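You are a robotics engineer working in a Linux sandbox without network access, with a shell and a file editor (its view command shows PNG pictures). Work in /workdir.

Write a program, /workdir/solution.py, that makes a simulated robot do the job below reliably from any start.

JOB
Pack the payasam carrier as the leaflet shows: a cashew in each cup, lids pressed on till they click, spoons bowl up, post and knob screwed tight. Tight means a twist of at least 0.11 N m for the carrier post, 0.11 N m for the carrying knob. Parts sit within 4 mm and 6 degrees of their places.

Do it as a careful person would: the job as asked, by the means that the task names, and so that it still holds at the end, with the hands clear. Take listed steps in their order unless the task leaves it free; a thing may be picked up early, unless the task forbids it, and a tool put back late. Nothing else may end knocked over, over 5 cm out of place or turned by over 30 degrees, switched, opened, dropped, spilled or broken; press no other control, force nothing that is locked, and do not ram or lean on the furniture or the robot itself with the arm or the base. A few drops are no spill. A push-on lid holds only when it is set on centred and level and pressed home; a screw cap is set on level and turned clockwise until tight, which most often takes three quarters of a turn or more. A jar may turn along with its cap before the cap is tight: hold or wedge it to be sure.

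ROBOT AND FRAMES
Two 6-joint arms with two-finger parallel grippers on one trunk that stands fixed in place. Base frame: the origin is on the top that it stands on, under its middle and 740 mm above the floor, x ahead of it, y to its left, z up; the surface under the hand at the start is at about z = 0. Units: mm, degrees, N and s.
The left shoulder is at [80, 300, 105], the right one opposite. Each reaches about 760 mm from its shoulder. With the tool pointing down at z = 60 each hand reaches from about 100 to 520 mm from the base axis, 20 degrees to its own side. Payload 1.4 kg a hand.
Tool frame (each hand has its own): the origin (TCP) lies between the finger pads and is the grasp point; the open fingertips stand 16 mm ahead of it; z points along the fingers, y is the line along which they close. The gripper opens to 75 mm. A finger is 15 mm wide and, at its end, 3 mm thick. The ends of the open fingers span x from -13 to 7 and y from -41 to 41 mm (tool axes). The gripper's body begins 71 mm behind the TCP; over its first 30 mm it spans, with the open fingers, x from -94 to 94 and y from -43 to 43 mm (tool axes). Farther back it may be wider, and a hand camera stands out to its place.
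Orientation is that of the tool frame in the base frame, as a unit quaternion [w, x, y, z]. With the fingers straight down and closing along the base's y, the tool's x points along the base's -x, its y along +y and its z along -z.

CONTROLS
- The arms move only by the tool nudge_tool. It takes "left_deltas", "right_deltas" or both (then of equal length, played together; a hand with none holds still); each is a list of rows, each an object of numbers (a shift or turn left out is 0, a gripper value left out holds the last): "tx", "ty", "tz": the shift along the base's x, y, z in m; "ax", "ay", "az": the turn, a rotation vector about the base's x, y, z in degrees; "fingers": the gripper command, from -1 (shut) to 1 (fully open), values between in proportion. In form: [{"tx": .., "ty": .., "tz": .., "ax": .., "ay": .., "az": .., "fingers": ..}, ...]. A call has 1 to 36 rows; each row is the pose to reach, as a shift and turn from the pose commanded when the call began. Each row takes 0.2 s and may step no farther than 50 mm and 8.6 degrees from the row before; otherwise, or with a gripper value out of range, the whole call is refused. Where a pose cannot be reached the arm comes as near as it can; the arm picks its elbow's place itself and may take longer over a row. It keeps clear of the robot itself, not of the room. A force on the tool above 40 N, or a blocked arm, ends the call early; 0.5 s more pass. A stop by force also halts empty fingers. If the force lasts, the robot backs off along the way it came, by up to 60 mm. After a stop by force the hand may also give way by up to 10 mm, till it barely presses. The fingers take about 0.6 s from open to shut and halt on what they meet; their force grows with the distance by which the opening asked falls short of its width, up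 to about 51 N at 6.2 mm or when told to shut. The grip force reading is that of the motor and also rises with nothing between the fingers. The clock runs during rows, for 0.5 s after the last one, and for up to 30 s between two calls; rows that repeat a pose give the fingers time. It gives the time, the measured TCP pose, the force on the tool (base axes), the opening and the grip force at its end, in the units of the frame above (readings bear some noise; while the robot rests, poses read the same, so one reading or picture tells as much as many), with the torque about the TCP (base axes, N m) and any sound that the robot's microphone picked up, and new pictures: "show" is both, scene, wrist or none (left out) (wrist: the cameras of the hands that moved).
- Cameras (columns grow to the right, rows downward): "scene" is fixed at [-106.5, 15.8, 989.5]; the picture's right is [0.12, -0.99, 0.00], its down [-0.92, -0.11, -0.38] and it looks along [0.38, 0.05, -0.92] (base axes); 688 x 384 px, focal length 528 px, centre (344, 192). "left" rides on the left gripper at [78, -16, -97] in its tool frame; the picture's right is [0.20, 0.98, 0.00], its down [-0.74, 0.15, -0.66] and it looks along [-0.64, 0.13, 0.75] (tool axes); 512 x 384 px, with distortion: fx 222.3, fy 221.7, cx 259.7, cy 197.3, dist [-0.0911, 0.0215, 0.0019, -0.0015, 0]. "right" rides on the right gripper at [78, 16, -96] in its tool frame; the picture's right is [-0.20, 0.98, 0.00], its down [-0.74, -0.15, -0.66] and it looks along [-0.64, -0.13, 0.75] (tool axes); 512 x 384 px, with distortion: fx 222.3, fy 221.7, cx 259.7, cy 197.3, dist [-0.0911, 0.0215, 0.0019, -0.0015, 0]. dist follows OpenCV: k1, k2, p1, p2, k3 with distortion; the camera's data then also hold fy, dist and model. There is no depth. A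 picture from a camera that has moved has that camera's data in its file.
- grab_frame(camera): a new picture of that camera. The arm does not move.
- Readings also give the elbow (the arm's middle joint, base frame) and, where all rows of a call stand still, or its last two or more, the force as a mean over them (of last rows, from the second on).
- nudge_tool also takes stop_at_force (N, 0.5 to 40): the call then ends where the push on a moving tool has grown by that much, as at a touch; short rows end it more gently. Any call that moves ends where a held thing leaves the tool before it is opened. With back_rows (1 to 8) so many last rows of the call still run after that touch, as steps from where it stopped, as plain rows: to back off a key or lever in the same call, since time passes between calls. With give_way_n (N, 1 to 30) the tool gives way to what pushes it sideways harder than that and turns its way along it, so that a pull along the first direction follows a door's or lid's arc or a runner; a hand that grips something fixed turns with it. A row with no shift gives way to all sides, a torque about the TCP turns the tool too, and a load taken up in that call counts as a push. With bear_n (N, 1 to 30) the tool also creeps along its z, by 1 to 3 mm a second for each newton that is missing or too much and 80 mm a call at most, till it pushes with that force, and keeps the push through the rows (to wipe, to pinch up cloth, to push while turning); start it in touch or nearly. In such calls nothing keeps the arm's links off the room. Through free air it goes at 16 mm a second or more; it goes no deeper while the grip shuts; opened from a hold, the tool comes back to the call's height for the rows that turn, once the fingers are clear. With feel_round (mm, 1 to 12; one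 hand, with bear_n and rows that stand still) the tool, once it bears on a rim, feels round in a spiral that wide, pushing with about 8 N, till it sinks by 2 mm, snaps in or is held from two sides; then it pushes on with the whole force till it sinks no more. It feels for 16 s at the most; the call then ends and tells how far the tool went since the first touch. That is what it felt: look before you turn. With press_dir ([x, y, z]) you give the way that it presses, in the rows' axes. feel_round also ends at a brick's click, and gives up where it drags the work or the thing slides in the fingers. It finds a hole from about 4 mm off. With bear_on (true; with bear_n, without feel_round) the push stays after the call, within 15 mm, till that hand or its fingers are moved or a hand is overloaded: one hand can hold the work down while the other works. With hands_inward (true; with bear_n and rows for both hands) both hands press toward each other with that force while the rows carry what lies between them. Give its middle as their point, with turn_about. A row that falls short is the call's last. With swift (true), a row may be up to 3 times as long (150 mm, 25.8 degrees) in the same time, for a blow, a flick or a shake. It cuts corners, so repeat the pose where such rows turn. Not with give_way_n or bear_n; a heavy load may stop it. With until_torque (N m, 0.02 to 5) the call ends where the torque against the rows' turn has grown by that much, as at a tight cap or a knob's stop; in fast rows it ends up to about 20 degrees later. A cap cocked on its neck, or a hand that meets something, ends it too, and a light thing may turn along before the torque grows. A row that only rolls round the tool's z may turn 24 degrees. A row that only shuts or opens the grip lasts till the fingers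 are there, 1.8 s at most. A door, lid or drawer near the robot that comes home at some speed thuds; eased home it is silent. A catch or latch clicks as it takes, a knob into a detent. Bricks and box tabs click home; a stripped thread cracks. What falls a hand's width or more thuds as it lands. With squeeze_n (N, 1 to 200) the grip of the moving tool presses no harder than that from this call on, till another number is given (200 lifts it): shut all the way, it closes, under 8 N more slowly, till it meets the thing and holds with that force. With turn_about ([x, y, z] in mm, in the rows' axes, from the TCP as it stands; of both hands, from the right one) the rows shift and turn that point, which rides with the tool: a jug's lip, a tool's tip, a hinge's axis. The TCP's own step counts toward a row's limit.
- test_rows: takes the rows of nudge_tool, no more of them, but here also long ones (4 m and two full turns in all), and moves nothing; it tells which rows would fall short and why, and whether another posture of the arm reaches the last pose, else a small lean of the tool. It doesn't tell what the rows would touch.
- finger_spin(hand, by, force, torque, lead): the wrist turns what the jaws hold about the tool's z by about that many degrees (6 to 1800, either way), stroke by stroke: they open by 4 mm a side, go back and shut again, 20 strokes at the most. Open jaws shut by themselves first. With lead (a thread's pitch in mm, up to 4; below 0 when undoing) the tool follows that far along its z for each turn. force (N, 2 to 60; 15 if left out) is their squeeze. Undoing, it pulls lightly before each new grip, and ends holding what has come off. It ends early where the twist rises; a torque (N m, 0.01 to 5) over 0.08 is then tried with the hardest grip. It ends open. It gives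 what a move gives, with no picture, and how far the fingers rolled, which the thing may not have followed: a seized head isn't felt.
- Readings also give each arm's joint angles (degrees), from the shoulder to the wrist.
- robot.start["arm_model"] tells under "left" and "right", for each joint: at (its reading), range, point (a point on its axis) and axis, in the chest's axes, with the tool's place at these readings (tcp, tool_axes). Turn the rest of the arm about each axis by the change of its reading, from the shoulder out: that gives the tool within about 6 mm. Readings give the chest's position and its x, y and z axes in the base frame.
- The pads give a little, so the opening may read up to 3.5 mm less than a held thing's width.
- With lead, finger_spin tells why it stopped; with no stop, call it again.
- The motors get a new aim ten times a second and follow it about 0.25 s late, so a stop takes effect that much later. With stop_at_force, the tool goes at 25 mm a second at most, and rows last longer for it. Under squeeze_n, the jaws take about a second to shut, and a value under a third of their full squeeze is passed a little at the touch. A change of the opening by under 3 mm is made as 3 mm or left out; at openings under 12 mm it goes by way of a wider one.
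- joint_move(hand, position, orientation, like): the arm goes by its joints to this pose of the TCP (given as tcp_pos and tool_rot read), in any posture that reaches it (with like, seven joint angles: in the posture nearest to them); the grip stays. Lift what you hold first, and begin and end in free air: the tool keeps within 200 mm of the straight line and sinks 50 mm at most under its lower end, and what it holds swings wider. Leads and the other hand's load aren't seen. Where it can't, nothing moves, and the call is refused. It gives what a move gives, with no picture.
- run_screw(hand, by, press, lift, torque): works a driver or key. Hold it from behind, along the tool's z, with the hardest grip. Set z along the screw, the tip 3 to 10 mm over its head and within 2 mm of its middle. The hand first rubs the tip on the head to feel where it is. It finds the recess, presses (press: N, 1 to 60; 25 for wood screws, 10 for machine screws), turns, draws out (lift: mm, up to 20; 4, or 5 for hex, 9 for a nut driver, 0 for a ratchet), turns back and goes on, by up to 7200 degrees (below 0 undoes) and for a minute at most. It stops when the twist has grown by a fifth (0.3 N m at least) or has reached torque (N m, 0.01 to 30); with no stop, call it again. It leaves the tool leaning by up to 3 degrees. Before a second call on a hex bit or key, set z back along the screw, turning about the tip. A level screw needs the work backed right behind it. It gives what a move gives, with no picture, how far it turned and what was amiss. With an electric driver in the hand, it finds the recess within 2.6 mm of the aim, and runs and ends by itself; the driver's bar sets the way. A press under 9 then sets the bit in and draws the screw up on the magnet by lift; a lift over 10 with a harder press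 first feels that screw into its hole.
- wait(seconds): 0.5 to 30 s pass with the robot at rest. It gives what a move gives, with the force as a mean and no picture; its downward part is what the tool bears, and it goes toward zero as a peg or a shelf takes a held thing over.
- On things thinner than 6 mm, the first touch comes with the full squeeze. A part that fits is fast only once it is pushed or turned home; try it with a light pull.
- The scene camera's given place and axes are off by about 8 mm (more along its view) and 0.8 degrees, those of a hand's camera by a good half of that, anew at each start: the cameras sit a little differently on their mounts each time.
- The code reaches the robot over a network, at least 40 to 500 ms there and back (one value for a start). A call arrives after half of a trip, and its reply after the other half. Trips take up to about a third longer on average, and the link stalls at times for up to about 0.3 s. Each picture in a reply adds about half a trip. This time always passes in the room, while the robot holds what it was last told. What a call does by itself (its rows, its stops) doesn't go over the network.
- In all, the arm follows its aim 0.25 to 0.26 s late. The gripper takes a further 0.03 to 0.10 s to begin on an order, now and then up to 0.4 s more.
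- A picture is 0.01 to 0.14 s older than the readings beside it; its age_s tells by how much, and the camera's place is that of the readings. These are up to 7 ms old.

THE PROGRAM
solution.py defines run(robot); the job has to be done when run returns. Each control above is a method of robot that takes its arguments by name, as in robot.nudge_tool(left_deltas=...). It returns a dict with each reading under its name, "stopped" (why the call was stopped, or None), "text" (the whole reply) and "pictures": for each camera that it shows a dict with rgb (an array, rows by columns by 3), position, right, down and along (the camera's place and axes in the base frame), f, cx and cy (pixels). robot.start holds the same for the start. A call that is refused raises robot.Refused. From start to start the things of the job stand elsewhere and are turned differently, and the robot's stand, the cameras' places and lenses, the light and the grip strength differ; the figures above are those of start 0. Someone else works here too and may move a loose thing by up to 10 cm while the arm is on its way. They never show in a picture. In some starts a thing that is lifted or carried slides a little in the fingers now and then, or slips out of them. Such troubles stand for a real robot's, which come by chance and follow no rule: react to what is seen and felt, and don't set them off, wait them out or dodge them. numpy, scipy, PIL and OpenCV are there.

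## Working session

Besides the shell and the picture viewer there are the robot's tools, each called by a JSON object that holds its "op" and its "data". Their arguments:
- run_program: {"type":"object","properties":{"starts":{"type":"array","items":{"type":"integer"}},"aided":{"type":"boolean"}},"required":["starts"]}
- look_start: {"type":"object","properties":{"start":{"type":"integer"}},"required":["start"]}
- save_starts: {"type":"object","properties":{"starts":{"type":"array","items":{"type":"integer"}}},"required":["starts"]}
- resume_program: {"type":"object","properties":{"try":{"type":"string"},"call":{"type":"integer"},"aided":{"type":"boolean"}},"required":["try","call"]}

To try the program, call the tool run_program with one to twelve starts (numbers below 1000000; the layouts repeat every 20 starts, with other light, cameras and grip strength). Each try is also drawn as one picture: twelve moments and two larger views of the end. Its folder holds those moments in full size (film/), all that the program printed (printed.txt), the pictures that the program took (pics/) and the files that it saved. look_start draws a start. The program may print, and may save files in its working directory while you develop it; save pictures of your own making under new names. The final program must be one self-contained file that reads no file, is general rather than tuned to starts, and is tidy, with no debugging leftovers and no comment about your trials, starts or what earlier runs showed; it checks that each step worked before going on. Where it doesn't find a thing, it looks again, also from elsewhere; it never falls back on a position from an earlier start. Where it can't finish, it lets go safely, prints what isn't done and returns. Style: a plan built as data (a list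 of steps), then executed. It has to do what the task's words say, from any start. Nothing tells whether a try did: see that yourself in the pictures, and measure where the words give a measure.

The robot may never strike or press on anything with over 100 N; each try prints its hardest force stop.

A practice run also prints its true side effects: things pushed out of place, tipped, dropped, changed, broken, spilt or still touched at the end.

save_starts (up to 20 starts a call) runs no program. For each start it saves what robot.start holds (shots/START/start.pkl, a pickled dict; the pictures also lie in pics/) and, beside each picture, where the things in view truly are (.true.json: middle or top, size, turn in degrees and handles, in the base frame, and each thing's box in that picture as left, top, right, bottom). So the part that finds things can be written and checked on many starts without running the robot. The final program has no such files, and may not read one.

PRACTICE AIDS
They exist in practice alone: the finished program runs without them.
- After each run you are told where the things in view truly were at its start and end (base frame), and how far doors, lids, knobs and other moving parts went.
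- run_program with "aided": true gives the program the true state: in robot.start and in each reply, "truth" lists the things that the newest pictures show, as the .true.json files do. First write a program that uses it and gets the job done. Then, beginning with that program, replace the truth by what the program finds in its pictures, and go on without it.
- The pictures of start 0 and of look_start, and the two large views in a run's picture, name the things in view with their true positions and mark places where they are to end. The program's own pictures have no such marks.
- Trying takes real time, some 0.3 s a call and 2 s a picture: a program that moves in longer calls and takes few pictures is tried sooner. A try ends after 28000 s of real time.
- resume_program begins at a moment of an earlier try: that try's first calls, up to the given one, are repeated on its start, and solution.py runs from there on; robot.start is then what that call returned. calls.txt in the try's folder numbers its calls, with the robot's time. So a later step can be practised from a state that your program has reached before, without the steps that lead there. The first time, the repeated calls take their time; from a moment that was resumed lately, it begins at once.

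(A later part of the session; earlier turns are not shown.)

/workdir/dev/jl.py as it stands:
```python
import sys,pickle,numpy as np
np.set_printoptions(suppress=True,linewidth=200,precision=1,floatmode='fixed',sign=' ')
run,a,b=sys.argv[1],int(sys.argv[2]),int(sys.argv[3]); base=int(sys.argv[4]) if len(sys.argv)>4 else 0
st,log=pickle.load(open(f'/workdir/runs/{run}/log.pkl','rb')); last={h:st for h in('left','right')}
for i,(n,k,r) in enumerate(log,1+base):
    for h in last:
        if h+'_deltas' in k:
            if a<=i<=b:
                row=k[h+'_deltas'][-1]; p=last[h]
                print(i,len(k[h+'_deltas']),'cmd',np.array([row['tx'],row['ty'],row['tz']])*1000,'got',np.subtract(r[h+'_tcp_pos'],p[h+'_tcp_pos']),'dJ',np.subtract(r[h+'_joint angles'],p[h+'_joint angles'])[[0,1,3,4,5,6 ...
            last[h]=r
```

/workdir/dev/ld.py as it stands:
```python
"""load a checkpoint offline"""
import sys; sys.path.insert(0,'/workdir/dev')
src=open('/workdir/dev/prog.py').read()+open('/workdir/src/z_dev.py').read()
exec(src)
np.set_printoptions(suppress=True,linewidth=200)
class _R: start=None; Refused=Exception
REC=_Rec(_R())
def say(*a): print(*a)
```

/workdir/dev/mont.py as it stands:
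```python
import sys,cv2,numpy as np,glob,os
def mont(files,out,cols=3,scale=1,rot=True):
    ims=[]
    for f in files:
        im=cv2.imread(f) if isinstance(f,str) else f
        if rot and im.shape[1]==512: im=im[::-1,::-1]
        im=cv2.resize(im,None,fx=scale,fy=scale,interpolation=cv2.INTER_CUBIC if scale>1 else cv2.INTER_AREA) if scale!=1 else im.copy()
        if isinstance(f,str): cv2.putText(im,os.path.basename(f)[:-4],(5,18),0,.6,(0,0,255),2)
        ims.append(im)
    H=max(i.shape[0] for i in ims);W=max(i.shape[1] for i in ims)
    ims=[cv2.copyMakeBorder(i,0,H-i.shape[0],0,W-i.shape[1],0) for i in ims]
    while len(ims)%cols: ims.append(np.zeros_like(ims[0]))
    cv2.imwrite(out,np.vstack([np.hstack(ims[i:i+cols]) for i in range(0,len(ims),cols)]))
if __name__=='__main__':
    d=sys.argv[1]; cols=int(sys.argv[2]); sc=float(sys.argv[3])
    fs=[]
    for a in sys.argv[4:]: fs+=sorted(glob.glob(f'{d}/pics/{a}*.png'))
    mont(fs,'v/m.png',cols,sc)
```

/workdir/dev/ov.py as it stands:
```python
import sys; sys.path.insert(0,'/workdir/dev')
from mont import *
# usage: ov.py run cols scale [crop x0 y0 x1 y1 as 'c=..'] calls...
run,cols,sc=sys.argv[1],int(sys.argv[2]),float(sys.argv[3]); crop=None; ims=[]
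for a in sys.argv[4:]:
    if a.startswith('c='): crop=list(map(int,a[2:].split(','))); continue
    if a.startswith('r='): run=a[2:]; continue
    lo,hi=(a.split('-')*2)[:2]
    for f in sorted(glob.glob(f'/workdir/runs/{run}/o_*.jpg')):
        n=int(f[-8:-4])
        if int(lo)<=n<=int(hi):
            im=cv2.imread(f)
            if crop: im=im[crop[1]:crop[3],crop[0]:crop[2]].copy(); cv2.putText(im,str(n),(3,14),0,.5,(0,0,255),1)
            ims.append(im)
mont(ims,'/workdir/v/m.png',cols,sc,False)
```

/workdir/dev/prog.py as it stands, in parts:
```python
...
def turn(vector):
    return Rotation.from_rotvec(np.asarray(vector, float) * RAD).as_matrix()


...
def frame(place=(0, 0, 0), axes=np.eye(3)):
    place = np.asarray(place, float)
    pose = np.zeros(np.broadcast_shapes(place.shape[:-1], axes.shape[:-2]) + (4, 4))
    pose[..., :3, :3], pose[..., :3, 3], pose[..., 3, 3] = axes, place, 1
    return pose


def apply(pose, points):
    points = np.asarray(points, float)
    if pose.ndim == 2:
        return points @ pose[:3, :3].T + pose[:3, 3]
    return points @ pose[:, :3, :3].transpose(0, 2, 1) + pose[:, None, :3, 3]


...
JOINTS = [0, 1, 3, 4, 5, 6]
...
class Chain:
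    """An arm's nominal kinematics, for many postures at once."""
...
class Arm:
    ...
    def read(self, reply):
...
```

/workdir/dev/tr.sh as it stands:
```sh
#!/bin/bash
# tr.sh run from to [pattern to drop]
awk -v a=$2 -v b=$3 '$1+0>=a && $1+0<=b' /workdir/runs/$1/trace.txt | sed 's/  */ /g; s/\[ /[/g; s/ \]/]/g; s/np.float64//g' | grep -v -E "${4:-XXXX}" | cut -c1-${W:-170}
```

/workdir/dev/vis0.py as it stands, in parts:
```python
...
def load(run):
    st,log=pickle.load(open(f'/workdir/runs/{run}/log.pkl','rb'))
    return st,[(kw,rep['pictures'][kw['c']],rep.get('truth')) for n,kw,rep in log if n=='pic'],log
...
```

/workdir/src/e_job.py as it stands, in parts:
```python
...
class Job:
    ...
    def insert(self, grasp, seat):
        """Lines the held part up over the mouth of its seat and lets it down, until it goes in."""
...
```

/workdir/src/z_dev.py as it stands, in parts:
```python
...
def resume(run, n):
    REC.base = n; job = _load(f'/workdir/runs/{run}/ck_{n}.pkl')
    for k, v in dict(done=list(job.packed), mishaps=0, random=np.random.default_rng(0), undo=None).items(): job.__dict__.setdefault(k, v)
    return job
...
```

{"op": "run_program", "data": {"starts": [3,5,9,2,19,8], "aided": true}}

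```text
start 3: the program ran to its end; ended at 304 s after 228 calls; force stops 0; side effects: none; picture: runs/023_start3/film.png
truly, at the start (base frame, mm): carrier base middle [265.0, 20.0, 22.0], turned -90.0 degrees; payasam cup middle [238.0, 165.0, 32.0], turned 67.0 degrees; payasam spoon middle [364.0, -140.0, 56.0], turned -90.0 degrees; payasam cup middle [235.0, 263.0, 32.0], turned -178.0 degrees; fried cashew middle [327.0, 333.0, 9.0], turned -21.0 degrees; payasam spoon middle [364.0, -190.0, 56.0], turned -90.0 degrees; payasam cup middle [325.0, 190.0, 32.0], turned 90.0 degrees; fried cashew middle [273.0, 401.0, 9.0], turned 135.0 degrees; payasam spoon middle [364.0, -240.0, 56.0], turned -90.0 degrees; payasam cup middle [325.0, 280.0, 32.0], turned 90.0 degrees; fried cashew middle [224.0, 325.0, 9.0], turned -7.0 degrees; payasam spoon middle [364.0, -290.0, 56.0], turned -90.0 degrees; keeper plate middle [215.0, -333.0, 10.0], turned 90.0 degrees; thick washer middle [300.0, -298.0, 8.0], turned 90.0 degrees; cup lid middle [203.0, -145.0, 10.0], turned 90.0 degrees; cup lid middle [203.0, -230.0, 10.0], turned 90.0 degrees
truly, at the end (base frame, mm): carrier base middle [265.0, 20.0, 22.0], turned -90.0 degrees; payasam cup middle [238.0, 165.0, 32.0], turned 67.0 degrees; payasam spoon middle [264.0, -59.0, 59.0], turned -89.0 degrees; payasam cup middle [235.0, 263.0, 32.0], turned -178.0 degrees; fried cashew middle [327.0, 333.0, 9.0], turned -21.0 degrees; payasam spoon middle [187.0, 22.0, 59.0], turned -97.0 degrees; payasam cup middle [325.0, 190.0, 32.0], turned 90.0 degrees; fried cashew middle [273.0, 401.0, 9.0], turned 135.0 degrees; payasam spoon middle [266.0, 100.0, 59.0], turned -93.0 degrees; payasam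 cup middle [325.0, 280.0, 32.0], turned 90.0 degrees; fried cashew middle [224.0, 325.0, 9.0], turned -7.0 degrees; payasam spoon middle [343.0, 19.0, 59.0], turned -88.0 degrees; keeper plate middle [215.0, -333.0, 10.0], turned 90.0 degrees; thick washer middle [300.0, -298.0, 8.0], turned 90.0 degrees; cup lid middle [203.0, -145.0, 10.0], turned 90.0 degrees; cup lid middle [203.0, -230.0, 10.0], turned 90.0 degrees
real 369 cpu 32

start 5: the program ran to its end; ended at 629 s after 468 calls; force stops 0; side effects: none; picture: runs/023_start5/film.png
truly, at the start (base frame, mm): carrier base middle [315.0, 120.0, 22.0], turned -90.0 degrees; payasam cup middle [247.0, 289.0, 32.0], turned 83.0 degrees; payasam spoon middle [414.0, -40.0, 56.0], turned -90.0 degrees; payasam cup middle [218.0, 431.0, 32.0], turned 21.0 degrees; fried cashew middle [407.0, 472.0, 9.0], turned 20.0 degrees; payasam spoon middle [414.0, -90.0, 56.0], turned -90.0 degrees; payasam cup middle [362.0, 292.0, 32.0], turned 65.0 degrees; fried cashew middle [206.0, 353.0, 9.0], turned 21.0 degrees; payasam spoon middle [414.0, -140.0, 56.0], turned -90.0 degrees; payasam cup middle [324.0, 394.0, 32.0], turned 112.0 degrees; fried cashew middle [396.0, 368.0, 9.0], turned 86.0 degrees; payasam spoon middle [414.0, -190.0, 56.0], turned -90.0 degrees; keeper plate middle [265.0, -233.0, 10.0], turned 90.0 degrees; thick washer middle [350.0, -198.0, 8.0], turned 90.0 degrees; cup lid middle [241.0, -33.0, 10.0], turned 124.0 degrees; cup lid middle [238.0, -131.0, 10.0], turned -61.0 degrees
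truly, at the end (base frame, mm): carrier base middle [315.0, 120.0, 22.0], turned -90.0 degrees; payasam cup middle [247.0, 289.0, 32.0], turned 83.0 degrees; payasam spoon middle [397.0, 119.0, 59.0], turned -90.0 degrees; payasam cup middle [218.0, 431.0, 32.0], turned 21.0 degrees; fried cashew middle [407.0, 472.0, 9.0], turned 20.0 degrees; payasam spoon middle [319.0, 198.0, 59.0], turned -90.0 degrees; payasam cup middle [362.0, 292.0, 32.0], turned 65.0 degrees; fried cashew middle [206.0, 353.0, 9.0], turned 21.0 degrees; payasam spoon middle [315.0, 44.0, 59.0], turned -90.0 degrees; payasam cup middle [324.0, 394.0, 32.0], turned 112.0 degrees; fried cashew middle [396.0, 368.0, 9.0], turned 86.0 degrees; payasam spoon middle [237.0, 118.0, 59.0], turned -85.0 degrees; keeper plate middle [265.0, -233.0, 10.0], turned 90.0 degrees; thick washer middle [350.0, -198.0, 8.0], turned 90.0 degrees; cup lid middle [241.0, -33.0, 10.0], turned 124.0 degrees; cup lid middle [238.0, -131.0, 10.0], turned -61.0 degrees
spoon in tube 3: the spoon does not go in
real 702 cpu 43

start 9: the program ran to its end; ended at 329 s after 214 calls; force stops 0; side effects: none; picture: runs/023_start9/film.png
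truly, at the start (base frame, mm): carrier base middle [315.0, -180.0, 22.0], turned -90.0 degrees; payasam cup middle [269.0, -28.0, 32.0], turned -107.0 degrees; payasam spoon middle [416.0, -342.0, 56.0], turned -91.0 degrees; payasam cup middle [265.0, 80.0, 32.0], turned 90.0 degrees; fried cashew middle [351.0, 169.0, 9.0], turned -157.0 degrees; payasam spoon middle [416.0, -392.0, 56.0], turned -91.0 degrees; payasam cup middle [375.0, -10.0, 32.0], turned 90.0 degrees; fried cashew middle [192.0, 46.0, 5.0], turned 89.0 degrees; payasam spoon middle [415.0, -442.0, 56.0], turned -91.0 degrees; payasam cup middle [403.0, 64.0, 32.0], turned -152.0 degrees; fried cashew middle [420.0, 205.0, 9.0], turned -97.0 degrees; payasam spoon middle [415.0, -492.0, 56.0], turned -91.0 degrees; keeper plate middle [266.0, -533.0, 10.0], turned 89.0 degrees; thick washer middle [351.0, -499.0, 8.0], turned 89.0 degrees; cup lid middle [256.0, -345.0, 10.0], turned 89.0 degrees; cup lid middle [255.0, -430.0, 10.0], turned 89.0 degrees
truly, at the end (base frame, mm): carrier base middle [315.0, -180.0, 22.0], turned -90.0 degrees; fried cashew middle [247.0, 175.0, 9.0], turned 90.0 degrees; payasam spoon middle [393.0, -178.0, 59.0], turned -89.0 degrees; payasam cup middle [265.0, 80.0, 32.0], turned 90.0 degrees; payasam spoon middle [315.0, -103.0, 59.0], turned -96.0 degrees; payasam cup middle [375.0, -10.0, 32.0], turned 90.0 degrees; payasam spoon middle [237.0, -178.0, 59.0], turned -91.0 degrees; payasam cup middle [403.0, 64.0, 32.0], turned -152.0 degrees; payasam spoon middle [315.0, -256.0, 59.0], turned -89.0 degrees; keeper plate middle [266.0, -533.0, 10.0], turned 89.0 degrees; thick washer middle [351.0, -499.0, 8.0], turned 89.0 degrees; cup lid middle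 [256.0, -345.0, 10.0], turned 89.0 degrees; cup lid middle [255.0, -430.0, 10.0], turned 89.0 degrees; cup lid middle [340.0, -346.0, 10.0], turned 89.0 degrees; cup lid middle [339.0, -431.0, 10.0], turned 89.0 degrees; carrier post middle [413.0, -552.0, 50.0], turned 89.0 degrees
real 376 cpu 32

start 2: the program ran to its end; ended at 352 s after 268 calls; force stops 0; side effects: none; picture: runs/023_start2/film.png
truly, at the start (base frame, mm): carrier base middle [334.0, 74.0, 22.0], turned -175.0 degrees; fried cashew middle [247.0, 425.0, 9.0], turned 90.0 degrees; payasam spoon middle [408.0, -93.0, 56.0], turned -90.0 degrees; payasam cup middle [269.0, 353.0, 32.0], turned -98.0 degrees; fried cashew middle [350.0, 425.0, 9.0], turned 102.0 degrees; payasam spoon middle [408.0, -143.0, 56.0], turned -90.0 degrees; payasam cup middle [392.0, 252.0, 32.0], turned 66.0 degrees; fried cashew middle [316.0, 292.0, 9.0], turned -118.0 degrees; payasam spoon middle [409.0, -193.0, 56.0], turned -90.0 degrees; payasam cup middle [375.0, 330.0, 32.0], turned 90.0 degrees; fried cashew middle [424.0, 392.0, 9.0], turned -53.0 degrees; payasam spoon middle [409.0, -243.0, 56.0], turned -90.0 degrees; keeper plate middle [260.0, -287.0, 10.0], turned 90.0 degrees; thick washer middle [368.0, -256.0, 8.0], turned 154.0 degrees; cup lid middle [247.0, -99.0, 10.0], turned 90.0 degrees; cup lid middle [248.0, -184.0, 10.0], turned 90.0 degrees
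truly, at the end (base frame, mm): carrier base middle [334.0, 74.0, 22.0], turned -175.0 degrees; payasam cup middle [233.0, 242.0, 32.0], turned 11.0 degrees; fried cashew middle [247.0, 425.0, 9.0], turned 90.0 degrees; payasam spoon middle [340.0, -2.0, 59.0], turned -85.0 degrees; payasam cup middle [269.0, 353.0, 32.0], turned -98.0 degrees; payasam spoon middle [260.0, 68.0, 59.0], turned -87.0 degrees; payasam spoon middle [328.0, 150.0, 59.0], turned -85.0 degrees; payasam spoon middle [412.0, 82.0, 59.0], turned -85.0 degrees; keeper plate middle [260.0, -287.0, 10.0], turned 90.0 degrees; thick washer middle [368.0, -256.0, 8.0], turned 154.0 degrees; cup lid middle [247.0, -99.0, 10.0], turned 90.0 degrees; cup lid middle [248.0, -184.0, 10.0], turned 90.0 degrees; cup lid middle [331.0, -99.0, 10.0], turned 90.0 degrees; cup lid middle [332.0, -184.0, 10.0], turned 90.0 degrees; carrier post middle [408.0, -303.0, 50.0], turned 90.0 degrees; carrying knob middle [353.0, -311.0, 25.0], turned 90.0 degrees
spoon in tube 2: a place is out of the left arm's reach
real 425 cpu 35

start 19: the program ran to its end; ended at 436 s after 282 calls; force stops 0; side effects: none; picture: runs/023_start19/film.png
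truly, at the start (base frame, mm): carrier base middle [315.0, -80.0, 22.0], turned -90.0 degrees; fried cashew middle [247.0, 275.0, 9.0], turned 90.0 degrees; payasam spoon middle [414.0, -240.0, 56.0], turned -90.0 degrees; payasam cup middle [300.0, 183.0, 32.0], turned -163.0 degrees; fried cashew middle [432.0, 125.0, 9.0], turned -28.0 degrees; payasam spoon middle [414.0, -290.0, 56.0], turned -90.0 degrees; payasam cup middle [375.0, 90.0, 32.0], turned 90.0 degrees; fried cashew middle [326.0, 287.0, 9.0], turned -109.0 degrees; payasam spoon middle [414.0, -340.0, 56.0], turned -90.0 degrees; payasam cup middle [405.0, 200.0, 32.0], turned 59.0 degrees; fried cashew middle [270.0, 241.0, 9.0], turned 179.0 degrees; payasam spoon middle [414.0, -390.0, 56.0], turned -90.0 degrees; keeper plate middle [265.0, -433.0, 10.0], turned 90.0 degrees; thick washer middle [190.0, -307.0, 4.0], turned 95.0 degrees; cup lid middle [253.0, -245.0, 10.0], turned 90.0 degrees; cup lid middle [253.0, -330.0, 10.0], turned 90.0 degrees
truly, at the end (base frame, mm): carrier base middle [315.0, -80.0, 22.0], turned -90.0 degrees; fried cashew middle [247.0, 275.0, 9.0], turned 90.0 degrees; payasam spoon middle [317.0, -2.0, 59.0], turned -98.0 degrees; payasam cup middle [300.0, 183.0, 32.0], turned -162.0 degrees; payasam spoon middle [316.0, -156.0, 59.0], turned -91.0 degrees; payasam spoon middle [393.0, -80.0, 59.0], turned -87.0 degrees; payasam cup middle [405.0, 200.0, 32.0], turned 59.0 degrees; payasam spoon middle [237.0, -81.0, 59.0], turned -91.0 degrees; keeper plate middle [265.0, -433.0, 10.0], turned 90.0 degrees; thick washer middle [190.0, -307.0, 4.0], turned 95.0 degrees; cup lid middle [253.0, -245.0, 10.0], turned 90.0 degrees; cup lid middle [253.0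, -330.0, 10.0], turned 90.0 degrees; cup lid middle [337.0, -245.0, 10.0], turned 90.0 degrees; cup lid middle [337.0, -330.0, 10.0], turned 90.0 degrees; carrier post middle [413.0, -450.0, 50.0], turned 90.0 degrees; carrying knob middle [358.0, -457.0, 25.0], turned 90.0 degrees
spoon in tube 1: the spoon does not sit right
spoon in tube 4: the spoon is not where it was
real 489 cpu 40

start 8: the program ran to its end; ended at 384 s after 262 calls; force stops 0; side effects: none; picture: runs/023_start8/film.png
truly, at the start (base frame, mm): carrier base middle [315.0, 120.0, 22.0], turned -90.0 degrees; payasam cup middle [277.0, 320.0, 32.0], turned -74.0 degrees; fried cashew middle [247.0, 475.0, 9.0], turned 90.0 degrees; payasam spoon middle [414.0, -40.0, 56.0], turned -90.0 degrees; payasam cup middle [276.0, 403.0, 32.0], turned -81.0 degrees; fried cashew middle [288.0, 460.0, 9.0], turned 96.0 degrees; payasam spoon middle [414.0, -90.0, 56.0], turned -90.0 degrees; payasam cup middle [392.0, 288.0, 32.0], turned 180.0 degrees; fried cashew middle [190.0, 466.0, 5.0], turned -87.0 degrees; payasam spoon middle [414.0, -140.0, 56.0], turned -90.0 degrees; payasam cup middle [375.0, 380.0, 32.0], turned 90.0 degrees; fried cashew middle [338.0, 257.0, 9.0], turned 32.0 degrees; payasam spoon middle [414.0, -190.0, 56.0], turned -90.0 degrees; keeper plate middle [265.0, -233.0, 10.0], turned 90.0 degrees; thick washer middle [191.0, -58.0, 4.0], turned -127.0 degrees; cup lid middle [253.0, -45.0, 10.0], turned 90.0 degrees
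truly, at the end (base frame, mm): carrier base middle [315.0, 120.0, 22.0], turned -90.0 degrees; payasam cup middle [277.0, 320.0, 32.0], turned -74.0 degrees; fried cashew middle [247.0, 475.0, 9.0], turned 90.0 degrees; payasam spoon middle [397.0, 120.0, 59.0], turned -92.0 degrees; payasam cup middle [276.0, 403.0, 32.0], turned -81.0 degrees; fried cashew middle [288.0, 460.0, 9.0], turned 96.0 degrees; payasam spoon middle [316.0, 199.0, 59.0], turned -91.0 degrees; payasam cup middle [392.0, 288.0, 32.0], turned 180.0 degrees; fried cashew middle [190.0, 466.0, 5.0], turned -87.0 degrees; payasam spoon middle [316.0, 44.0, 59.0], turned -91.0 degrees; payasam cup middle [375.0, 380.0, 32.0], turned 90.0 degrees; fried cashew middle [338.0, 257.0, 9.0], turned 32.0 degrees; payasam spoon middle [240.0, 120.0, 59.0], turned -92.0 degrees; keeper plate middle [265.0, -233.0, 10.0], turned 90.0 degrees; thick washer middle [191.0, -58.0, 4.0], turned -127.0 degrees; cup lid middle [253.0, -45.0, 10.0], turned 90.0 degrees
real 436 cpu 35
```

```bash
cd /workdir; for s in 3 5 9 2 19 8; do echo == $s; grep -E 'RESULT|canted|slid|TROUBLE|LOST|ROUTE' runs/023_start$s/trace.txt | sed 's/  */ /g; s/\[ /[/g' | awk '/ROUTE/{printf "\n%s %s %s %s %s %s|", $1,$(NF-5),$(NF-4),$(NF-3),$(NF-2),$NF; next} /slid/{printf " s%s %s %s",$3,$4,$5; next} /canted/{printf " c%s %s %s",$3,$4,$5; next} /RESULT/{printf " T%s %s %s %s est%s %s",$4,$5,$7,$8,$10,$11; next} {printf " %s",$0}'; echo; done | cut -c1-230
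```

```text
== 3

69 1.0 right 20.0 0.0 direct| s[-0. 0.1 13.2] c[2.8 -0.9 6.6] T[1. -1. (1, -88.0) est[0.3 -0.7
106 3.0 right 30.0 0.0 direct| s[0.2 -0.3 13. c[2.4 -1.6 5. T[1. 2. (3, -93.0) est[0.6 1.7
138 1.4 right 15.0 0.0 direct| s[-0.5 0.2 13. c[0.7 -1.7 6.7] T[0. 2. (4, -97.0) est[-1.6 2.7
185 1.0 right 15.0 0.0 direct| s[-0.3 0.6 13.1] c[0.1 -0.9 3.6] T[-1. -1. (1, -89.0) est[-1.3 -0.7
== 5

69 2.4 left 25.0 0.0 direct| s[0.1 0.6 13. c[1.3 1.6 0.3] T[4. -1. (5, -90.0) est[2.6 -1.
108 3.9 left 35.0 0.0 direct| s[0. 0.5 14.1] c[1.7 2.4 2.3] T[4. 0. (6, -90.0) est[4.1 -0.2
147 4.7 right 35.0 0.0 direct| 336 TROUBLE the spoon does not go in s[-0.7 -0.4 13.4] c[-1.1 -0.8 13.1] 368 LOST cup [323. 394. 4.] 375 LOST cup [217. 432. 4.] 381 LOST cashew [205. 353. 4.]
387 1.5 left 10.0 0.0 direct| s[-0.3 -0.4 14.2] c[1.1 1.8 1.7] T[0. -2. (4, -85.0) est[-0.4 -2.6
423 1.3 right 20.0 0.0 direct| s[-0.5 0.8 14.2] c[0.8 -1.1 7.5] T[0. 2. (3, -90.0) est[-0.3 2.1
== 9

69 0.1 right 10.0 0.0 direct| s[-0.4 0.9 14.2] c[0.6 -0.6 4.5] T[0. 2. (3, -89.0) est[-0.4 1.8
104 0.5 right 15.0 0.0 direct| s[0.6 -0.3 13.9] c[1. -0.9 5.9] T[0. -1. (0, -96.0) est[-0.3 -1.1
138 0.5 right 15.0 0.0 direct| s[-0.3 -0.1 14.4] c[0.4 -1.7 1.1] T[0. 2. (3, -91.0) est[-1.5 2.4
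173 0.3 right 15.0 0.0 direct| s[-0.3 -0.3 14.1] c[0.3 -1.9 2.4] T[0. 2. (4, -89.0) est[-0.3 2.4
== 2

69 2.5 right 30.0 0.0 direct| s[0.5 0.1 15.2] c[-1.4 -2.5 6.6] T[0.3 1.2 (3, -85.0) est[-1. 2.4
103 5.5 right 40.0 0.0 direct| 118 TROUBLE a place is out of the left arm's reach s[0.5 0.1 13.1] c[3.9 -2.8 5.1]
151 2.7 left 25.0 0.0 direct| s[-0.1 -0.1 13.7] c[0.6 1.2 0.4] T[0.8 -1.7 (3, -85.0) est[-0.3 -2.
193 1.5 right 20.0 0.0 direct| s[0.7 -0.1 14.9] c[1.4 -1.1 6.2] T[3.7 0.8 (3, -87.0) est[1.5 0.8
229 0.8 right 15.0 0.0 direct| s[0.2 0.1 13.6] c[1. -2.1 3.3] T[-0.8 1.7 (3, -85.0) est[-1. 2.
== 19

69 0.4 right 15.0 0.0 direct| T[5. 0. (9, -90.0) est[5.6 0.1 110 TROUBLE the spoon does not sit right
112 2.0 right 25.0 0.0 direct| s[0.4 -0. 14.3] c[0.9 -0.4 3.2] T[0. -1. (1, -87.0) est[-0.8 -1.1 155 LOST cup [376. 90. 4.]
162 1.1 right 20.0 0.0 direct| s[0.1 -0.6 14. c[0.1 -0.1 4.2] T[2. 0. (3, -98.0) est[1.7 0.1
198 0.9 right 15.0 0.0 direct| s[0.2 0.4 13.6] c[0.6 -0.1 3.1] T[0. -1. (0, -91.0) est[-1.4 -0.6
232 78.5 right 0.0 0.0 direct| 235 TROUBLE the spoon is not where it was 237 LOST spoon [203. -272. 4.]
243 0.6 right 10.0 0.0 direct| s[-0.1 -0.1 13.4] c[0.2 -0.2 4.9] T[1. 2. (4, -91.0) est[0. 2.2
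== 8

77 1.8 left 25.0 0.0 direct| s[-0.5 0.7 14.1] c[-0.3 1.4 1.4] T[4. 0. (4, -92.0) est[3.1 -0.8
120 3.9 left 35.0 0.0 direct| s[0.4 1. 13.7] c[2.1 2.2 4.7] T[1. 1. (1, -91.0) est[1. 0.3
167 3.5 right 30.0 0.0 direct| s[-0.8 -0.7 13.4] c[1.7 -1.8 7.9] T[3. 0. (2, -92.0) est[1.3 0.4
222 1.0 right 15.0 0.0 direct| s[-0. 0.2 14.1] c[2.2 -2. 2.7] T[1. 2. (3, -91.0) est[1.4 1.9
```

```bash
cd /workdir; W=200 dev/tr.sh 023_start5 147 215 'settle' | head -40; echo; W=200 dev/tr.sh 023_start19 84 110 'settle'
```

```text
147 look l [0. 0. 0.4] carrier:0.43/0.6 spoon:0.55/0.7>[0.1 0.1 0. 0.4 4.5 -0.5]
147 RESULT true [4. 0. 0.3] (6, -90.0) est [4.1 -0.2 -0.5] [0.5 4.4 2.] 0.55
147 placed [0.1 0.1 0.] 4.6 0.55
147 CKPT after 17 True
147 STEP 18 spoon in tube 3
147 ROUTE spoon [405. -189. 4.] [234. 121. 7.] 4.7 right 35.0 0.0 0.0 direct
150 look r [1.6 1.4 -0.2] spoon:0.57/0.7 knob:0.46/0.4>[-3.3 3.1 -0. -0. 0. 0.] stand:0.27/1.0 stand:0.23/0.6
153 look r [0.7 -0.2 -0.6] spoon:0.52/0.7
156 look r [0.6 0.7 -0.2] washer:0.61/0.2>[-3.7 1.5 -0. 0. -0. 0.]
160 look r [0.3 0.3 -1.1] spoon:0.60/0.8
160 width 20.2
162 look r [-0.8 -0.3 -0.9] carrier:0.39/1.0 spoon:0.40/0.8
163 ! left hand out of reach, approached as far as the arm can: row 8 (row 8: the arm would meet the other arm; short by 3.0 mm and 1.0 degrees) []
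163 helper True
164 look r [-0. -0. -0.1] carrier:0.38/1.0 spoon:0.37/0.8
165 look l [0.1 -0.5 1.] carrier:0.44/1.0 spoon:0.45/0.8 cashew:0.30/1.0>[-1.9 1.5 -0. -0. 0. -8.2]
167 ! right hand out of reach, approached as far as the arm can: row 1 (row 1: the arm would meet the other arm; short by 8.0 mm and 2.0 degrees) []
175 look r [1.5 -0.6 2.1] carrier:0.37/1.0 spoon:0.49/0.8
176 look l [0. 0. -0.] carrier:0.16/1.0 spoon:0.47/0.7>[-7.1 -1.2 -1.3 0.6 -5.6 -0.5] spoon:0.14/0.6 cup:0.05/1.0 cup:0.11/1.0 cup:0.03/1.0 cashew:0.13/1.0
177 ! right hand out of reach, approached as far as the arm can: row 1 (row 1: the arm would meet the other arm; short by 20.0 mm and 4.0 degrees) []
185 first [-0.9 -1.2 45.6] 1.3 [0.4 6.9 3.]
186 look r [0.1 -0.4 0.] carrier:0.41/1.0 spoon:0.56/0.8>[7.6 0.7 0.2 0.4 4.8 1.2]
187 look l [0. -0. 0.] carrier:0.16/1.0 spoon:0.24/0.8 spoon:0.11/0.6 cup:0.08/1.0 cup:0.12/1.0 cup:0.04/1.0 cashew:0.04/1.0
187 seen [-7.1 -0.8 41.2] 3.9
191 ! right hand out of reach, approached as far as the arm can: row 1 (row 1: the arm would meet the other arm; short by 11.0 mm and 2.0 degrees) []
197 look r [0.3 -0.7 0.6] carrier:0.41/1.0 spoon:0.47/0.8
198 look l [0. -0. 0.] carrier:0.12/1.0 spoon:0.27/0.7 spoon:0.10/0.6 cup:0.04/1.0 cup:0.11/1.0 cup:0.05/1.0 cashew:0.09/1.0
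199 ! right hand out of reach, approached as far as the arm can: row 1 (row 1: the arm would meet the other arm; short by 11.0 mm and 2.0 degrees) []
207 first [0.7 5.9 48.7] 2.4 [0.6 7.1 3.1]
208 look r [-0. 0. 0.2] carrier:0.41/1.0 spoon:0.48/0.8
209 look l [0. 0. 0.] carrier:0.09/1.0 spoon:0.19/0.7 spoon:0.16/0.6 cup:0.04/1.0 cup:0.06/1.0 cup:0.08/1.0 cashew:0.07/1.0
209 seen [0.7 5.9 48.8] 2.3
211 ! right hand out of reach, approached as far as the arm can: row 2 (row 2: the arm would meet the other arm; short by 7.0 mm and 1.0 degrees) []

84 helper True
85 look r [-0.1 0.2 -0.] carrier:0.49/0.4 spoon:0.67/0.8>[4.8 0.8 -0.6 -0.5 3.7 0.3]
86 look l [-0.3 1.2 0.1] carrier:0.43/1.0 spoon:0.49/0.8>[-4.2 -0.1 6.6 -0.6 -2.4 -2.]
89 look r [-0.4 -0.9 -0.3] carrier:0.49/0.4 spoon:0.71/0.8>[3.9 -0.2 -4.5 0.1 3.4 0.3]
90 look l [-0.1 0. -0.3] carrier:0.43/1.0 spoon:0.34/0.8>[-0.1 0. -0.2 -0.3 -0.1 -1.]
94 first [-0. 0.2 30.6] 0.2 [-0.6 1.7 2.1]
95 look r [-0.2 -0.7 0.3] carrier:0.49/0.4 spoon:0.73/0.7>[-7.1 -0.9 2.2 1.1 -5.8 1.4]
96 look l [0.2 0.1 -0.2] carrier:0.44/1.0 spoon:0.31/0.6>[1.2 -0. 0.9 -0.4 1.8 -0.6]
96 seen [6.5 -1.7 30.3] 4.1
98 look r [0.4 -1.1 -0.2] carrier:0.49/0.4 spoon:0.62/0.5>[1.6 0.1 -2. 0.1 1.2 0.7]
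99 look l [-0. 0. -0.] carrier:0.45/1.0 cup:0.28/0.8 spoon:0.42/0.4
99 second [0.8 -1. 1.1] 0.4 [2.8 3.4 3.5]
103 look r [-0.1 -0.6 0.4] carrier:0.47/0.4 spoon:0.59/0.7>[0.2 -0.2 0. -0.1 6.7 -0.1]
103 RESULT true [5. 0. -0.7] (9, -90.0) est [5.6 0.1 -0.6] [-0.4 6. 0.4] 0.59
103 placed [0.2 -0.2 0.] 6.7 0.59
106 look r [-0. -0.7 -0.8] carrier:0.48/0.8 spoon:0.46/0.7>[-1.4 0.7 -0. 0.1 1.3 -1.1]
106 placed [-1.2 0.5 0.] 8.0 0.46
108 look r [0.3 -0.8 0.2] carrier:0.44/0.6 spoon:0.55/0.7
108 placed [-1.4 0.1 0.1] 8.1 0.55
110 look r [-0. -0.6 -0.2] carrier:0.45/0.6 spoon:0.49/0.7
110 placed [-1.4 0.1 0.1] 8.1 0.49
110 TROUBLE the spoon does not sit right
```

```bash
cd /workdir; python3 dev/ov.py 023_start5 4 0.5 160-182
```

```text
(no output)
```

View /workdir/v/m.png

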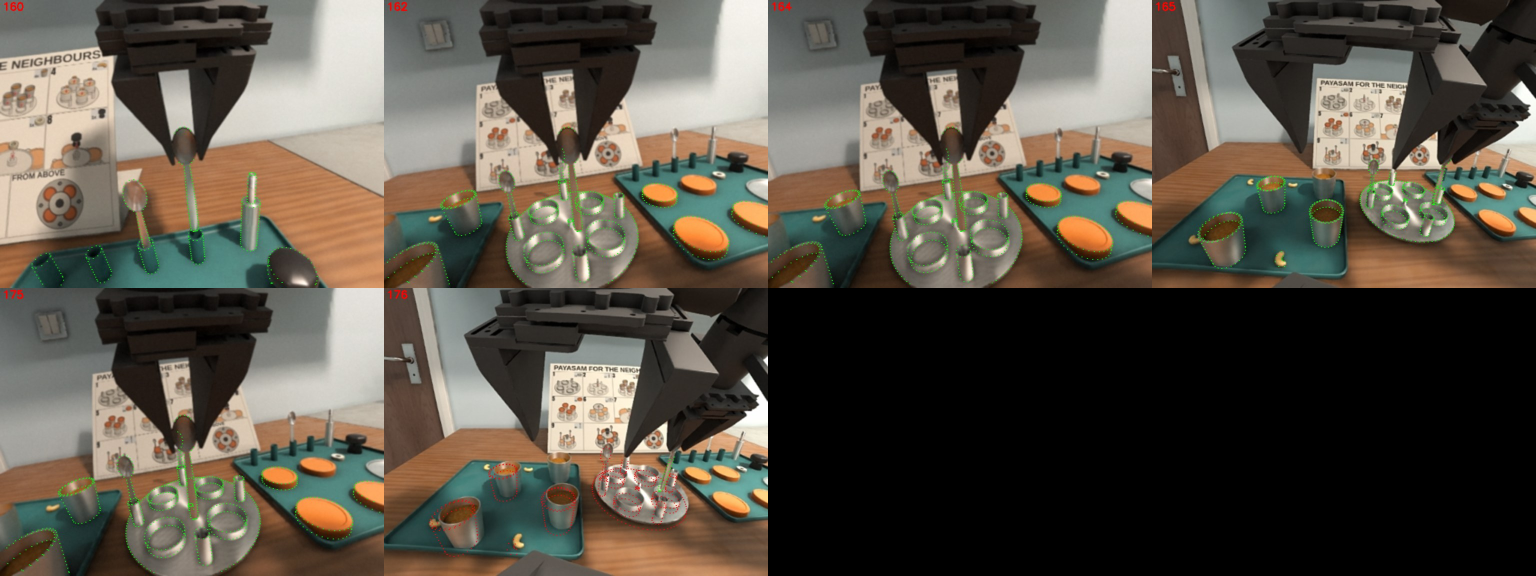

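```bash
cd /workdir; export OMP_NUM_THREADS=1; cat > dev/t10.py <<'E'
exec(open('/workdir/dev/ld.py').read())
import glob,pickle
job=resume('023_start5',69)
L,R=job.arms
print(R.chain.zero); print(R.chain.points.round(0)); print(R.chain.axes.round(2)); print(R.chain.tool.round(2))
for f in sorted(glob.glob('runs/0[12]*/trace.txt')):
    t=[l for l in open(f) if 'other arm' in l]
    if t: print(f,len(t),t[0][:150].strip())
E
python3 dev/t10.py; python3 dev/jl.py 023_start5 162 178 | cut -c1-200
```

```text
[ 0.52 25.49 73.65 81.68 89.66  0.45]
[[  60. -300.   64.]
 [  80. -300.  105.]
 [ 194. -299.  343.]
 [ 445. -296.  364.]
 [ 484. -296.  289.]
 [ 444. -296.  254.]]
[[ 0.    0.    1.  ]
 [-0.01  1.    0.  ]
 [-0.01  1.    0.  ]
 [-0.01  1.    0.  ]
 [-1.   -0.01  0.01]
 [-0.01  0.01 -1.  ]]
[[  -1.     -0.     -0.01  397.7 ]
 [  -0.      1.      0.01 -295.5 ]
 [   0.01    0.01   -1.    124.1 ]
 [   0.      0.      0.      1.  ]]
runs/014_start0/trace.txt 88 89   ! left hand out of reach, approached as far as the arm can: row 8 (row 8: the arm would meet the other arm; short by 13.0 mm and 2.0 degrees) []
runs/022_start3/trace.txt 72 344   ! right hand out of reach, approached as far as the arm can: row 14 (row 14: the arm would meet the other arm; short by 4.0 mm and 0.0 degrees)
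runs/022_start4/trace.txt 3 253   ! right hand out of reach, approached as far as the arm can: row 10 (row 10: the arm would meet the other arm; short by 5.0 mm and 0.0 degrees)
runs/023_start3/trace.txt 2 181   ! right hand out of reach, approached as far as the arm can: row 6 (row 6: the arm would meet the other arm; short by 5.0 mm and 0.0 degrees) []
runs/023_start5/trace.txt 18 163   ! left hand out of reach, approached as far as the arm can: row 8 (row 8: the arm would meet the other arm; short by 3.0 mm and 1.0 degrees) []
runs/023_start8/trace.txt 1 223   ! left hand out of reach, approached as far as the arm can: row 6 (row 6: the arm would meet the other arm; short by 12.0 mm and 5.0 degrees) []
163 17 cmd [-106.0 -133.4  -58.5] got [ -50.7 -115.7   16.7] dJ [ 49.6 -30.3  10.3   1.4   6.7  10.9] F [ 2.7  3.2  2.3]
166 2 cmd [-4.0  2.5 -2.5] got [-1.6  5.9 -8.9] dJ [ 0.6 -0.6  3.4 -3.4  0.8  1.1] F [ 1.5  7.2  3.0]
167 1 cmd [-3.1 -2.4 -7.6] got [-0.1 -0.3 -0.3] dJ [ 0.0  0.0  0.0  0.0  0.0  0.0] F [ 2.2  6.8  2.7]
168 1 cmd [-1.7 -3.0 -9.1] got [-0.1  0.0 -0.1] dJ [ 0.0  0.0  0.1  0.0  0.0  0.0] F [ 1.6  6.3  4.6]
169 1 cmd [-1.6 -3.0 -9.0] got [ 0.0  0.0  0.0] dJ [ 0.0  0.0  0.0  0.0  0.0  0.0] F [ 2.3  7.1  3.2]
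170 1 cmd [-1.6 -3.0 -9.0] got [-0.1 -0.1  0.0] dJ [ 0.0  0.0  0.0  0.0  0.0  0.0] F [ 2.3  6.1  3.8]
171 1 cmd [-1.5 -2.9 -9.0] got [ 0.0  0.0 -0.1] dJ [ 0.0  0.0  0.0  0.0  0.0  0.0] F [ 2.6  6.2  3.2]
172 1 cmd [-1.5 -2.9 -8.9] got [-0.1  0.0  0.0] dJ [ 0.0  0.0  0.0  0.0  0.1  0.0] F [ 2.0  6.6  3.6]
173 1 cmd [-1.4 -2.8 -9.0] got [ 0.0 -0.1  0.0] dJ [ 0.0  0.0  0.0  0.0  0.0  0.0] F [ 1.5  5.5  2.8]
174 1 cmd [-1.4 -2.8 -8.9] got [-0.1 -0.1  0.0] dJ [ 0.0 -0.1  0.1  0.0  0.0  0.0] F [ 1.2  6.2  3.6]
177 2 cmd [  7.5  -3.4 -25.7] got [-0.1 -0.1  0.0] dJ [ 0.1  0.0  0.0  0.0  0.0  0.0] F [ 1.1  5.2  3.6]
178 2 cmd [ -0.3  -2.2 -10.4] got [-4.3  0.4 -4.0] dJ [-0.6 -0.2  0.4 -0.3 -3.3 -0.9] F [-0.4  9.7  4.2]
```

```bash
cd /workdir; export OMP_NUM_THREADS=1; cat > dev/t10.py <<'E'
exec(open('/workdir/dev/ld.py').read())
import glob,pickle
def skeleton(chain,joints):
    pose=np.eye(4); pts=[]
    for j,(axis,point) in enumerate(zip(chain.axes,chain.points)):
        pts.append(apply(pose,point)); rot=turn(axis*(joints[j]-chain.zero[j])); pose=pose@frame(point-rot@point,rot)
    tool=pose@chain.tool
    segs={'upper':(pts[1],pts[2]),'fore':(pts[2],pts[3]),'wrist':(pts[3],pts[5]),'j5':(2*apply(tool,(-46,0,-165))-pts[4],pts[4]),'body':(pts[5],apply(tool,(-46,0,-85))),'bar':(apply(tool,(-46,-45,-85)),apply(tool,(-46,45,-85))),'cam':(apply(tool,(0,0,-100)),apply(tool,(78,0,-97))),'fing':(apply(tool,(-30,0,-70)),apply(tool,(0,0,10)))}
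    return {k:np.linspace(a,b,15) for k,(a,b) in segs.items()}
ev=[];ok=[]
for f in sorted(glob.glob('runs/0[12]*/log.pkl')):
    if int(f[5:8])<14: continue
    try: st,log=pickle.load(open(f,'rb'))
    except Exception as e: continue
    if 'arm_model' not in st: st=pickle.load(open('shots/%s/start.pkl'%f.split('start')[1].split('/')[0],'rb'))
    ch={n:Chain(st['arm_model'][n],np.array(st['chest position'])) for n in ('left','right')}
    last=None;prev=None
    for i,(n,kw,r) in enumerate(log):
        if n!='nudge_tool': continue
        J={a:np.array(r[a+'_joint angles'])[JOINTS] for a in ch}
        idle='left' if 'right_deltas' in kw else 'right'
        moved=0 if prev is None else abs(J[idle]-prev[idle]).max(); prev=J
        S={a:skeleton(ch[a],J[a]) for a in ch}
        d=sorted((round(cdist(S['left'][a],S['right'][b]).min()),a,b) for a in S['left'] for b in S['right'])
        e='other arm' in r['text']
        if (e or moved>.3) and d[0][0]!=last: ev.append((f[5:16],i,e,round(moved,1),d[:3])); last=d[0][0]
        if not e: ok.append(d[0])
for e in ev[:45]: print(*e)
import collections
m=collections.defaultdict(list)
for d,a,b in ok: m[tuple(sorted((a,b)))].append(d)
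for k,v in m.items(): print(k,len(v),sorted(set(v))[:6])
E
python3 dev/t10.py | tr -d "'" | cut -c1-150
```

```text
014_start0/ 20 False 0.4 [(338, bar, upper), (346, bar, fore), (361, j5, fore)]
014_start0/ 88 True 0.0 [(64, fing, bar), (89, bar, wrist), (90, bar, j5)]
014_start0/ 95 True 0.1 [(66, fing, bar), (90, bar, wrist), (91, bar, j5)]
014_start0/ 103 True 0.0 [(67, fing, bar), (91, bar, wrist), (93, bar, j5)]
014_start0/ 117 True 0.0 [(65, fing, bar), (90, bar, j5), (90, bar, wrist)]
014_start0/ 133 True 0.1 [(64, fing, bar), (89, bar, wrist), (90, bar, j5)]
014_start0/ 144 True 0.0 [(69, fing, bar), (91, bar, j5), (91, bar, wrist)]
014_start0/ 150 True 0.0 [(68, fing, bar), (90, bar, j5), (90, bar, wrist)]
014_start0/ 151 True 0.1 [(67, fing, bar), (90, bar, wrist), (91, bar, j5)]
014_start0/ 152 True 0.0 [(65, fing, bar), (90, bar, wrist), (91, bar, j5)]
014_start0/ 159 True 0.0 [(64, fing, bar), (90, bar, j5), (90, bar, wrist)]
014_start0/ 175 True 0.0 [(66, fing, bar), (93, bar, wrist), (94, bar, j5)]
014_start0/ 180 True 0.0 [(67, fing, bar), (94, bar, wrist), (95, bar, j5)]
014_start0/ 203 True 0.0 [(66, fing, bar), (92, bar, j5), (93, bar, wrist)]
014_start0/ 226 True 0.0 [(68, fing, bar), (90, bar, j5), (90, bar, wrist)]
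014_start0/ 242 True 0.0 [(69, fing, bar), (90, bar, j5), (90, bar, wrist)]
014_start0/ 243 True 0.0 [(68, fing, bar), (89, bar, wrist), (90, bar, j5)]
014_start0/ 244 True 0.0 [(69, fing, bar), (91, bar, j5), (91, bar, wrist)]
019_start12 55 False 0.4 [(554, upper, bar), (559, fore, fore), (559, upper, fore)]
019_start12 74 False 0.4 [(110, fing, bar), (115, bar, bar), (116, body, bar)]
019_start12 311 False 0.7 [(120, bar, bar), (121, body, bar), (128, fing, fing)]
020_start12 4 False 0.3 [(573, fore, upper), (573, upper, upper), (574, fore, fore)]
021_start12 481 False 0.4 [(539, fore, fore), (539, fore, upper), (539, upper, fore)]
022_start3/ 84 False 0.8 [(155, bar, bar), (155, bar, cam), (157, body, bar)]
022_start3/ 134 False 0.5 [(153, bar, cam), (155, bar, bar), (156, fing, fing)]
022_start3/ 213 False 0.5 [(125, bar, bar), (128, body, bar), (129, fing, bar)]
022_start3/ 253 False 0.9 [(138, bar, bar), (144, body, bar), (148, fing, bar)]
022_start3/ 308 False 0.3 [(548, upper, cam), (559, fore, cam), (561, fore, fore)]
022_start3/ 343 True 0.1 [(87, fing, bar), (92, bar, bar), (93, body, bar)]
022_start3/ 344 True 0.0 [(85, fing, bar), (91, bar, bar), (91, body, bar)]
022_start3/ 347 True 0.1 [(84, fing, bar), (91, bar, bar), (91, body, bar)]
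022_start3/ 353 True 0.0 [(85, fing, bar), (90, bar, bar), (91, body, bar)]
022_start3/ 356 True 2.6 [(42, bar, bar), (50, body, bar), (54, fing, bar)]
022_start3/ 360 False 5.6 [(54, bar, bar), (66, fing, bar), (67, body, bar)]
022_start3/ 361 True 0.1 [(57, bar, bar), (64, fing, bar), (67, body, bar)]
022_start3/ 374 True 0.1 [(58, bar, bar), (63, fing, bar), (67, body, bar)]
022_start3/ 375 True 0.0 [(57, bar, bar), (63, fing, bar), (67, body, bar)]
022_start3/ 376 True 0.0 [(58, bar, bar), (63, fing, bar), (67, body, bar)]
022_start3/ 378 True 0.0 [(57, bar, bar), (63, fing, bar), (67, body, bar)]
022_start3/ 379 True 0.0 [(58, bar, bar), (63, fing, bar), (67, body, bar)]
022_start3/ 384 True 1.3 [(50, bar, bar), (58, fing, bar), (61, body, bar)]
022_start3/ 385 False 1.2 [(65, bar, bar), (71, fing, bar), (74, body, bar)]
022_start3/ 386 True 0.1 [(67, bar, bar), (71, fing, bar), (75, body, bar)]
022_start3/ 396 True 0.1 [(66, bar, bar), (70, fing, bar), (74, body, bar)]
022_start3/ 404 True 0.1 [(67, bar, bar), (71, fing, bar), (75, body, bar)]
(bar, fore) 133 [331, 519, 520, 521, 522, 529]
(fore, upper) 186 [559, 561, 562, 563, 564, 565]
(fore, fore) 552 [83, 510, 513, 516, 517, 518]
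(bar, upper) 315 [197, 221, 222, 226, 227, 232]
(cam, upper) 313 [162, 179, 209, 218, 219, 233]
(bar, bar) 947 [52, 54, 55, 65, 76, 79]
(bar, j5) 153 [75, 78, 81, 83, 85, 86]
(bar, fing) 444 [56, 57, 58, 60, 65, 66]
(cam, fore) 3 [501, 532]
(bar, cam) 149 [122, 123, 130, 131, 132, 134]
(fing, fing) 122 [106, 108, 109, 110, 111, 112]
(cam, fing) 126 [98, 105, 106, 108, 109, 110]
(j5, upper) 24 [150, 151, 152, 156, 158, 168]
(upper, upper) 74 [588, 598, 603, 604, 607, 608]
(fore, j5) 11 [81, 84, 87, 90, 93, 94]
(j5, j5) 6 [66, 71, 76]
(fing, upper) 1 [324]
```

```bash
cd /workdir; python3 - <<'E'
import sys,pickle; sys.path.insert(0,'dev')
st,log=pickle.load(open('runs/023_start5/log.pkl','rb'))
r=[r for n,k,r in log if n=='grab_frame'][5]; print(list(r)); print(r['text'][:300])
E
sed -n 1,100p src/a_geo.py
```

```text
['stopped', 'text', 'taken', 'truth', 'pictures']
taken
"""Pack the payasam carrier as its leaflet shows.

Every part is found and followed in the hand cameras by fitting its outline.
One Kalman filter holds the parts' poses together with the arms' own errors,
so a hand is always steered relative to what its camera has just seen.
Lengths are in mm, angles in degrees; a twist is a shift and a rotation vector.
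"""
from dataclasses import dataclass

import cv2
import numpy as np
from numpy.linalg import inv, norm, solve
from scipy.spatial.distance import cdist
from scipy.spatial.transform import Rotation

RAD = np.pi / 180
UP = np.array([0., 0., 1.])


class Trouble(Exception):
    """A step did not work out."""


class Misfit(Trouble):
    """A part that was set on would not fasten, and has to be set on anew."""


# ---------------------------------------------------------------- geometry

def turn(vector):
    return Rotation.from_rotvec(np.asarray(vector, float) * RAD).as_matrix()


def spin(degrees):
    return turn(np.multiply.outer(degrees, UP))


def angles(matrix):
    return Rotation.from_matrix(matrix).as_rotvec() / RAD


def frame(place=(0, 0, 0), axes=np.eye(3)):
    place = np.asarray(place, float)
    pose = np.zeros(np.broadcast_shapes(place.shape[:-1], axes.shape[:-2]) + (4, 4))
    pose[..., :3, :3], pose[..., :3, 3], pose[..., 3, 3] = axes, place, 1
    return pose


def apply(pose, points):
    points = np.asarray(points, float)
    if pose.ndim == 2:
        return points @ pose[:3, :3].T + pose[:3, 3]
    return points @ pose[:, :3, :3].transpose(0, 2, 1) + pose[:, None, :3, 3]


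def raised(pose, height):
    return frame(np.multiply.outer(height, UP)) @ pose


def twisted(pose, twist, about=None):
    about = pose[:3, 3] if about is None else about
    return frame(about + twist[:3], turn(twist[3:])) @ frame(-about) @ pose


def between(start, end):
    """The twist, about the start's origin, that leads from one pose to another."""
    rotation = end[..., :3, :3] @ start[..., :3, :3].swapaxes(-1, -2)
    return np.concatenate([end[..., :3, 3] - start[..., :3, 3], angles(rotation)], -1)


def lever(offset):
    """Restates a twist about a point that lies this far away."""
    matrix = np.eye(6)
    matrix[:3, 3:] = np.cross(np.eye(3), offset).T * RAD
    return matrix


def spread(*sigma):
    return np.diag(np.square(np.array(sigma, float)))


def unit(vectors):
    return vectors / (norm(vectors, axis=-1, keepdims=True) + 1e-12)


def bearing(vector):
    return np.arctan2(vector[..., 1], vector[..., 0]) / RAD


def wrapped(degrees, period=360):
    return (degrees + period / 2) % period - period / 2


def pointing(yaw, tilt):
    """Tool axes: fingers down, leant forward by tilt, then turned by yaw."""
    return spin(yaw) @ turn(np.multiply.outer(tilt, [0, -1, 0])) @ np.diag([-1., 1, -1])


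def righting(axis):
    """The least rotation that brings this axis upright."""
```

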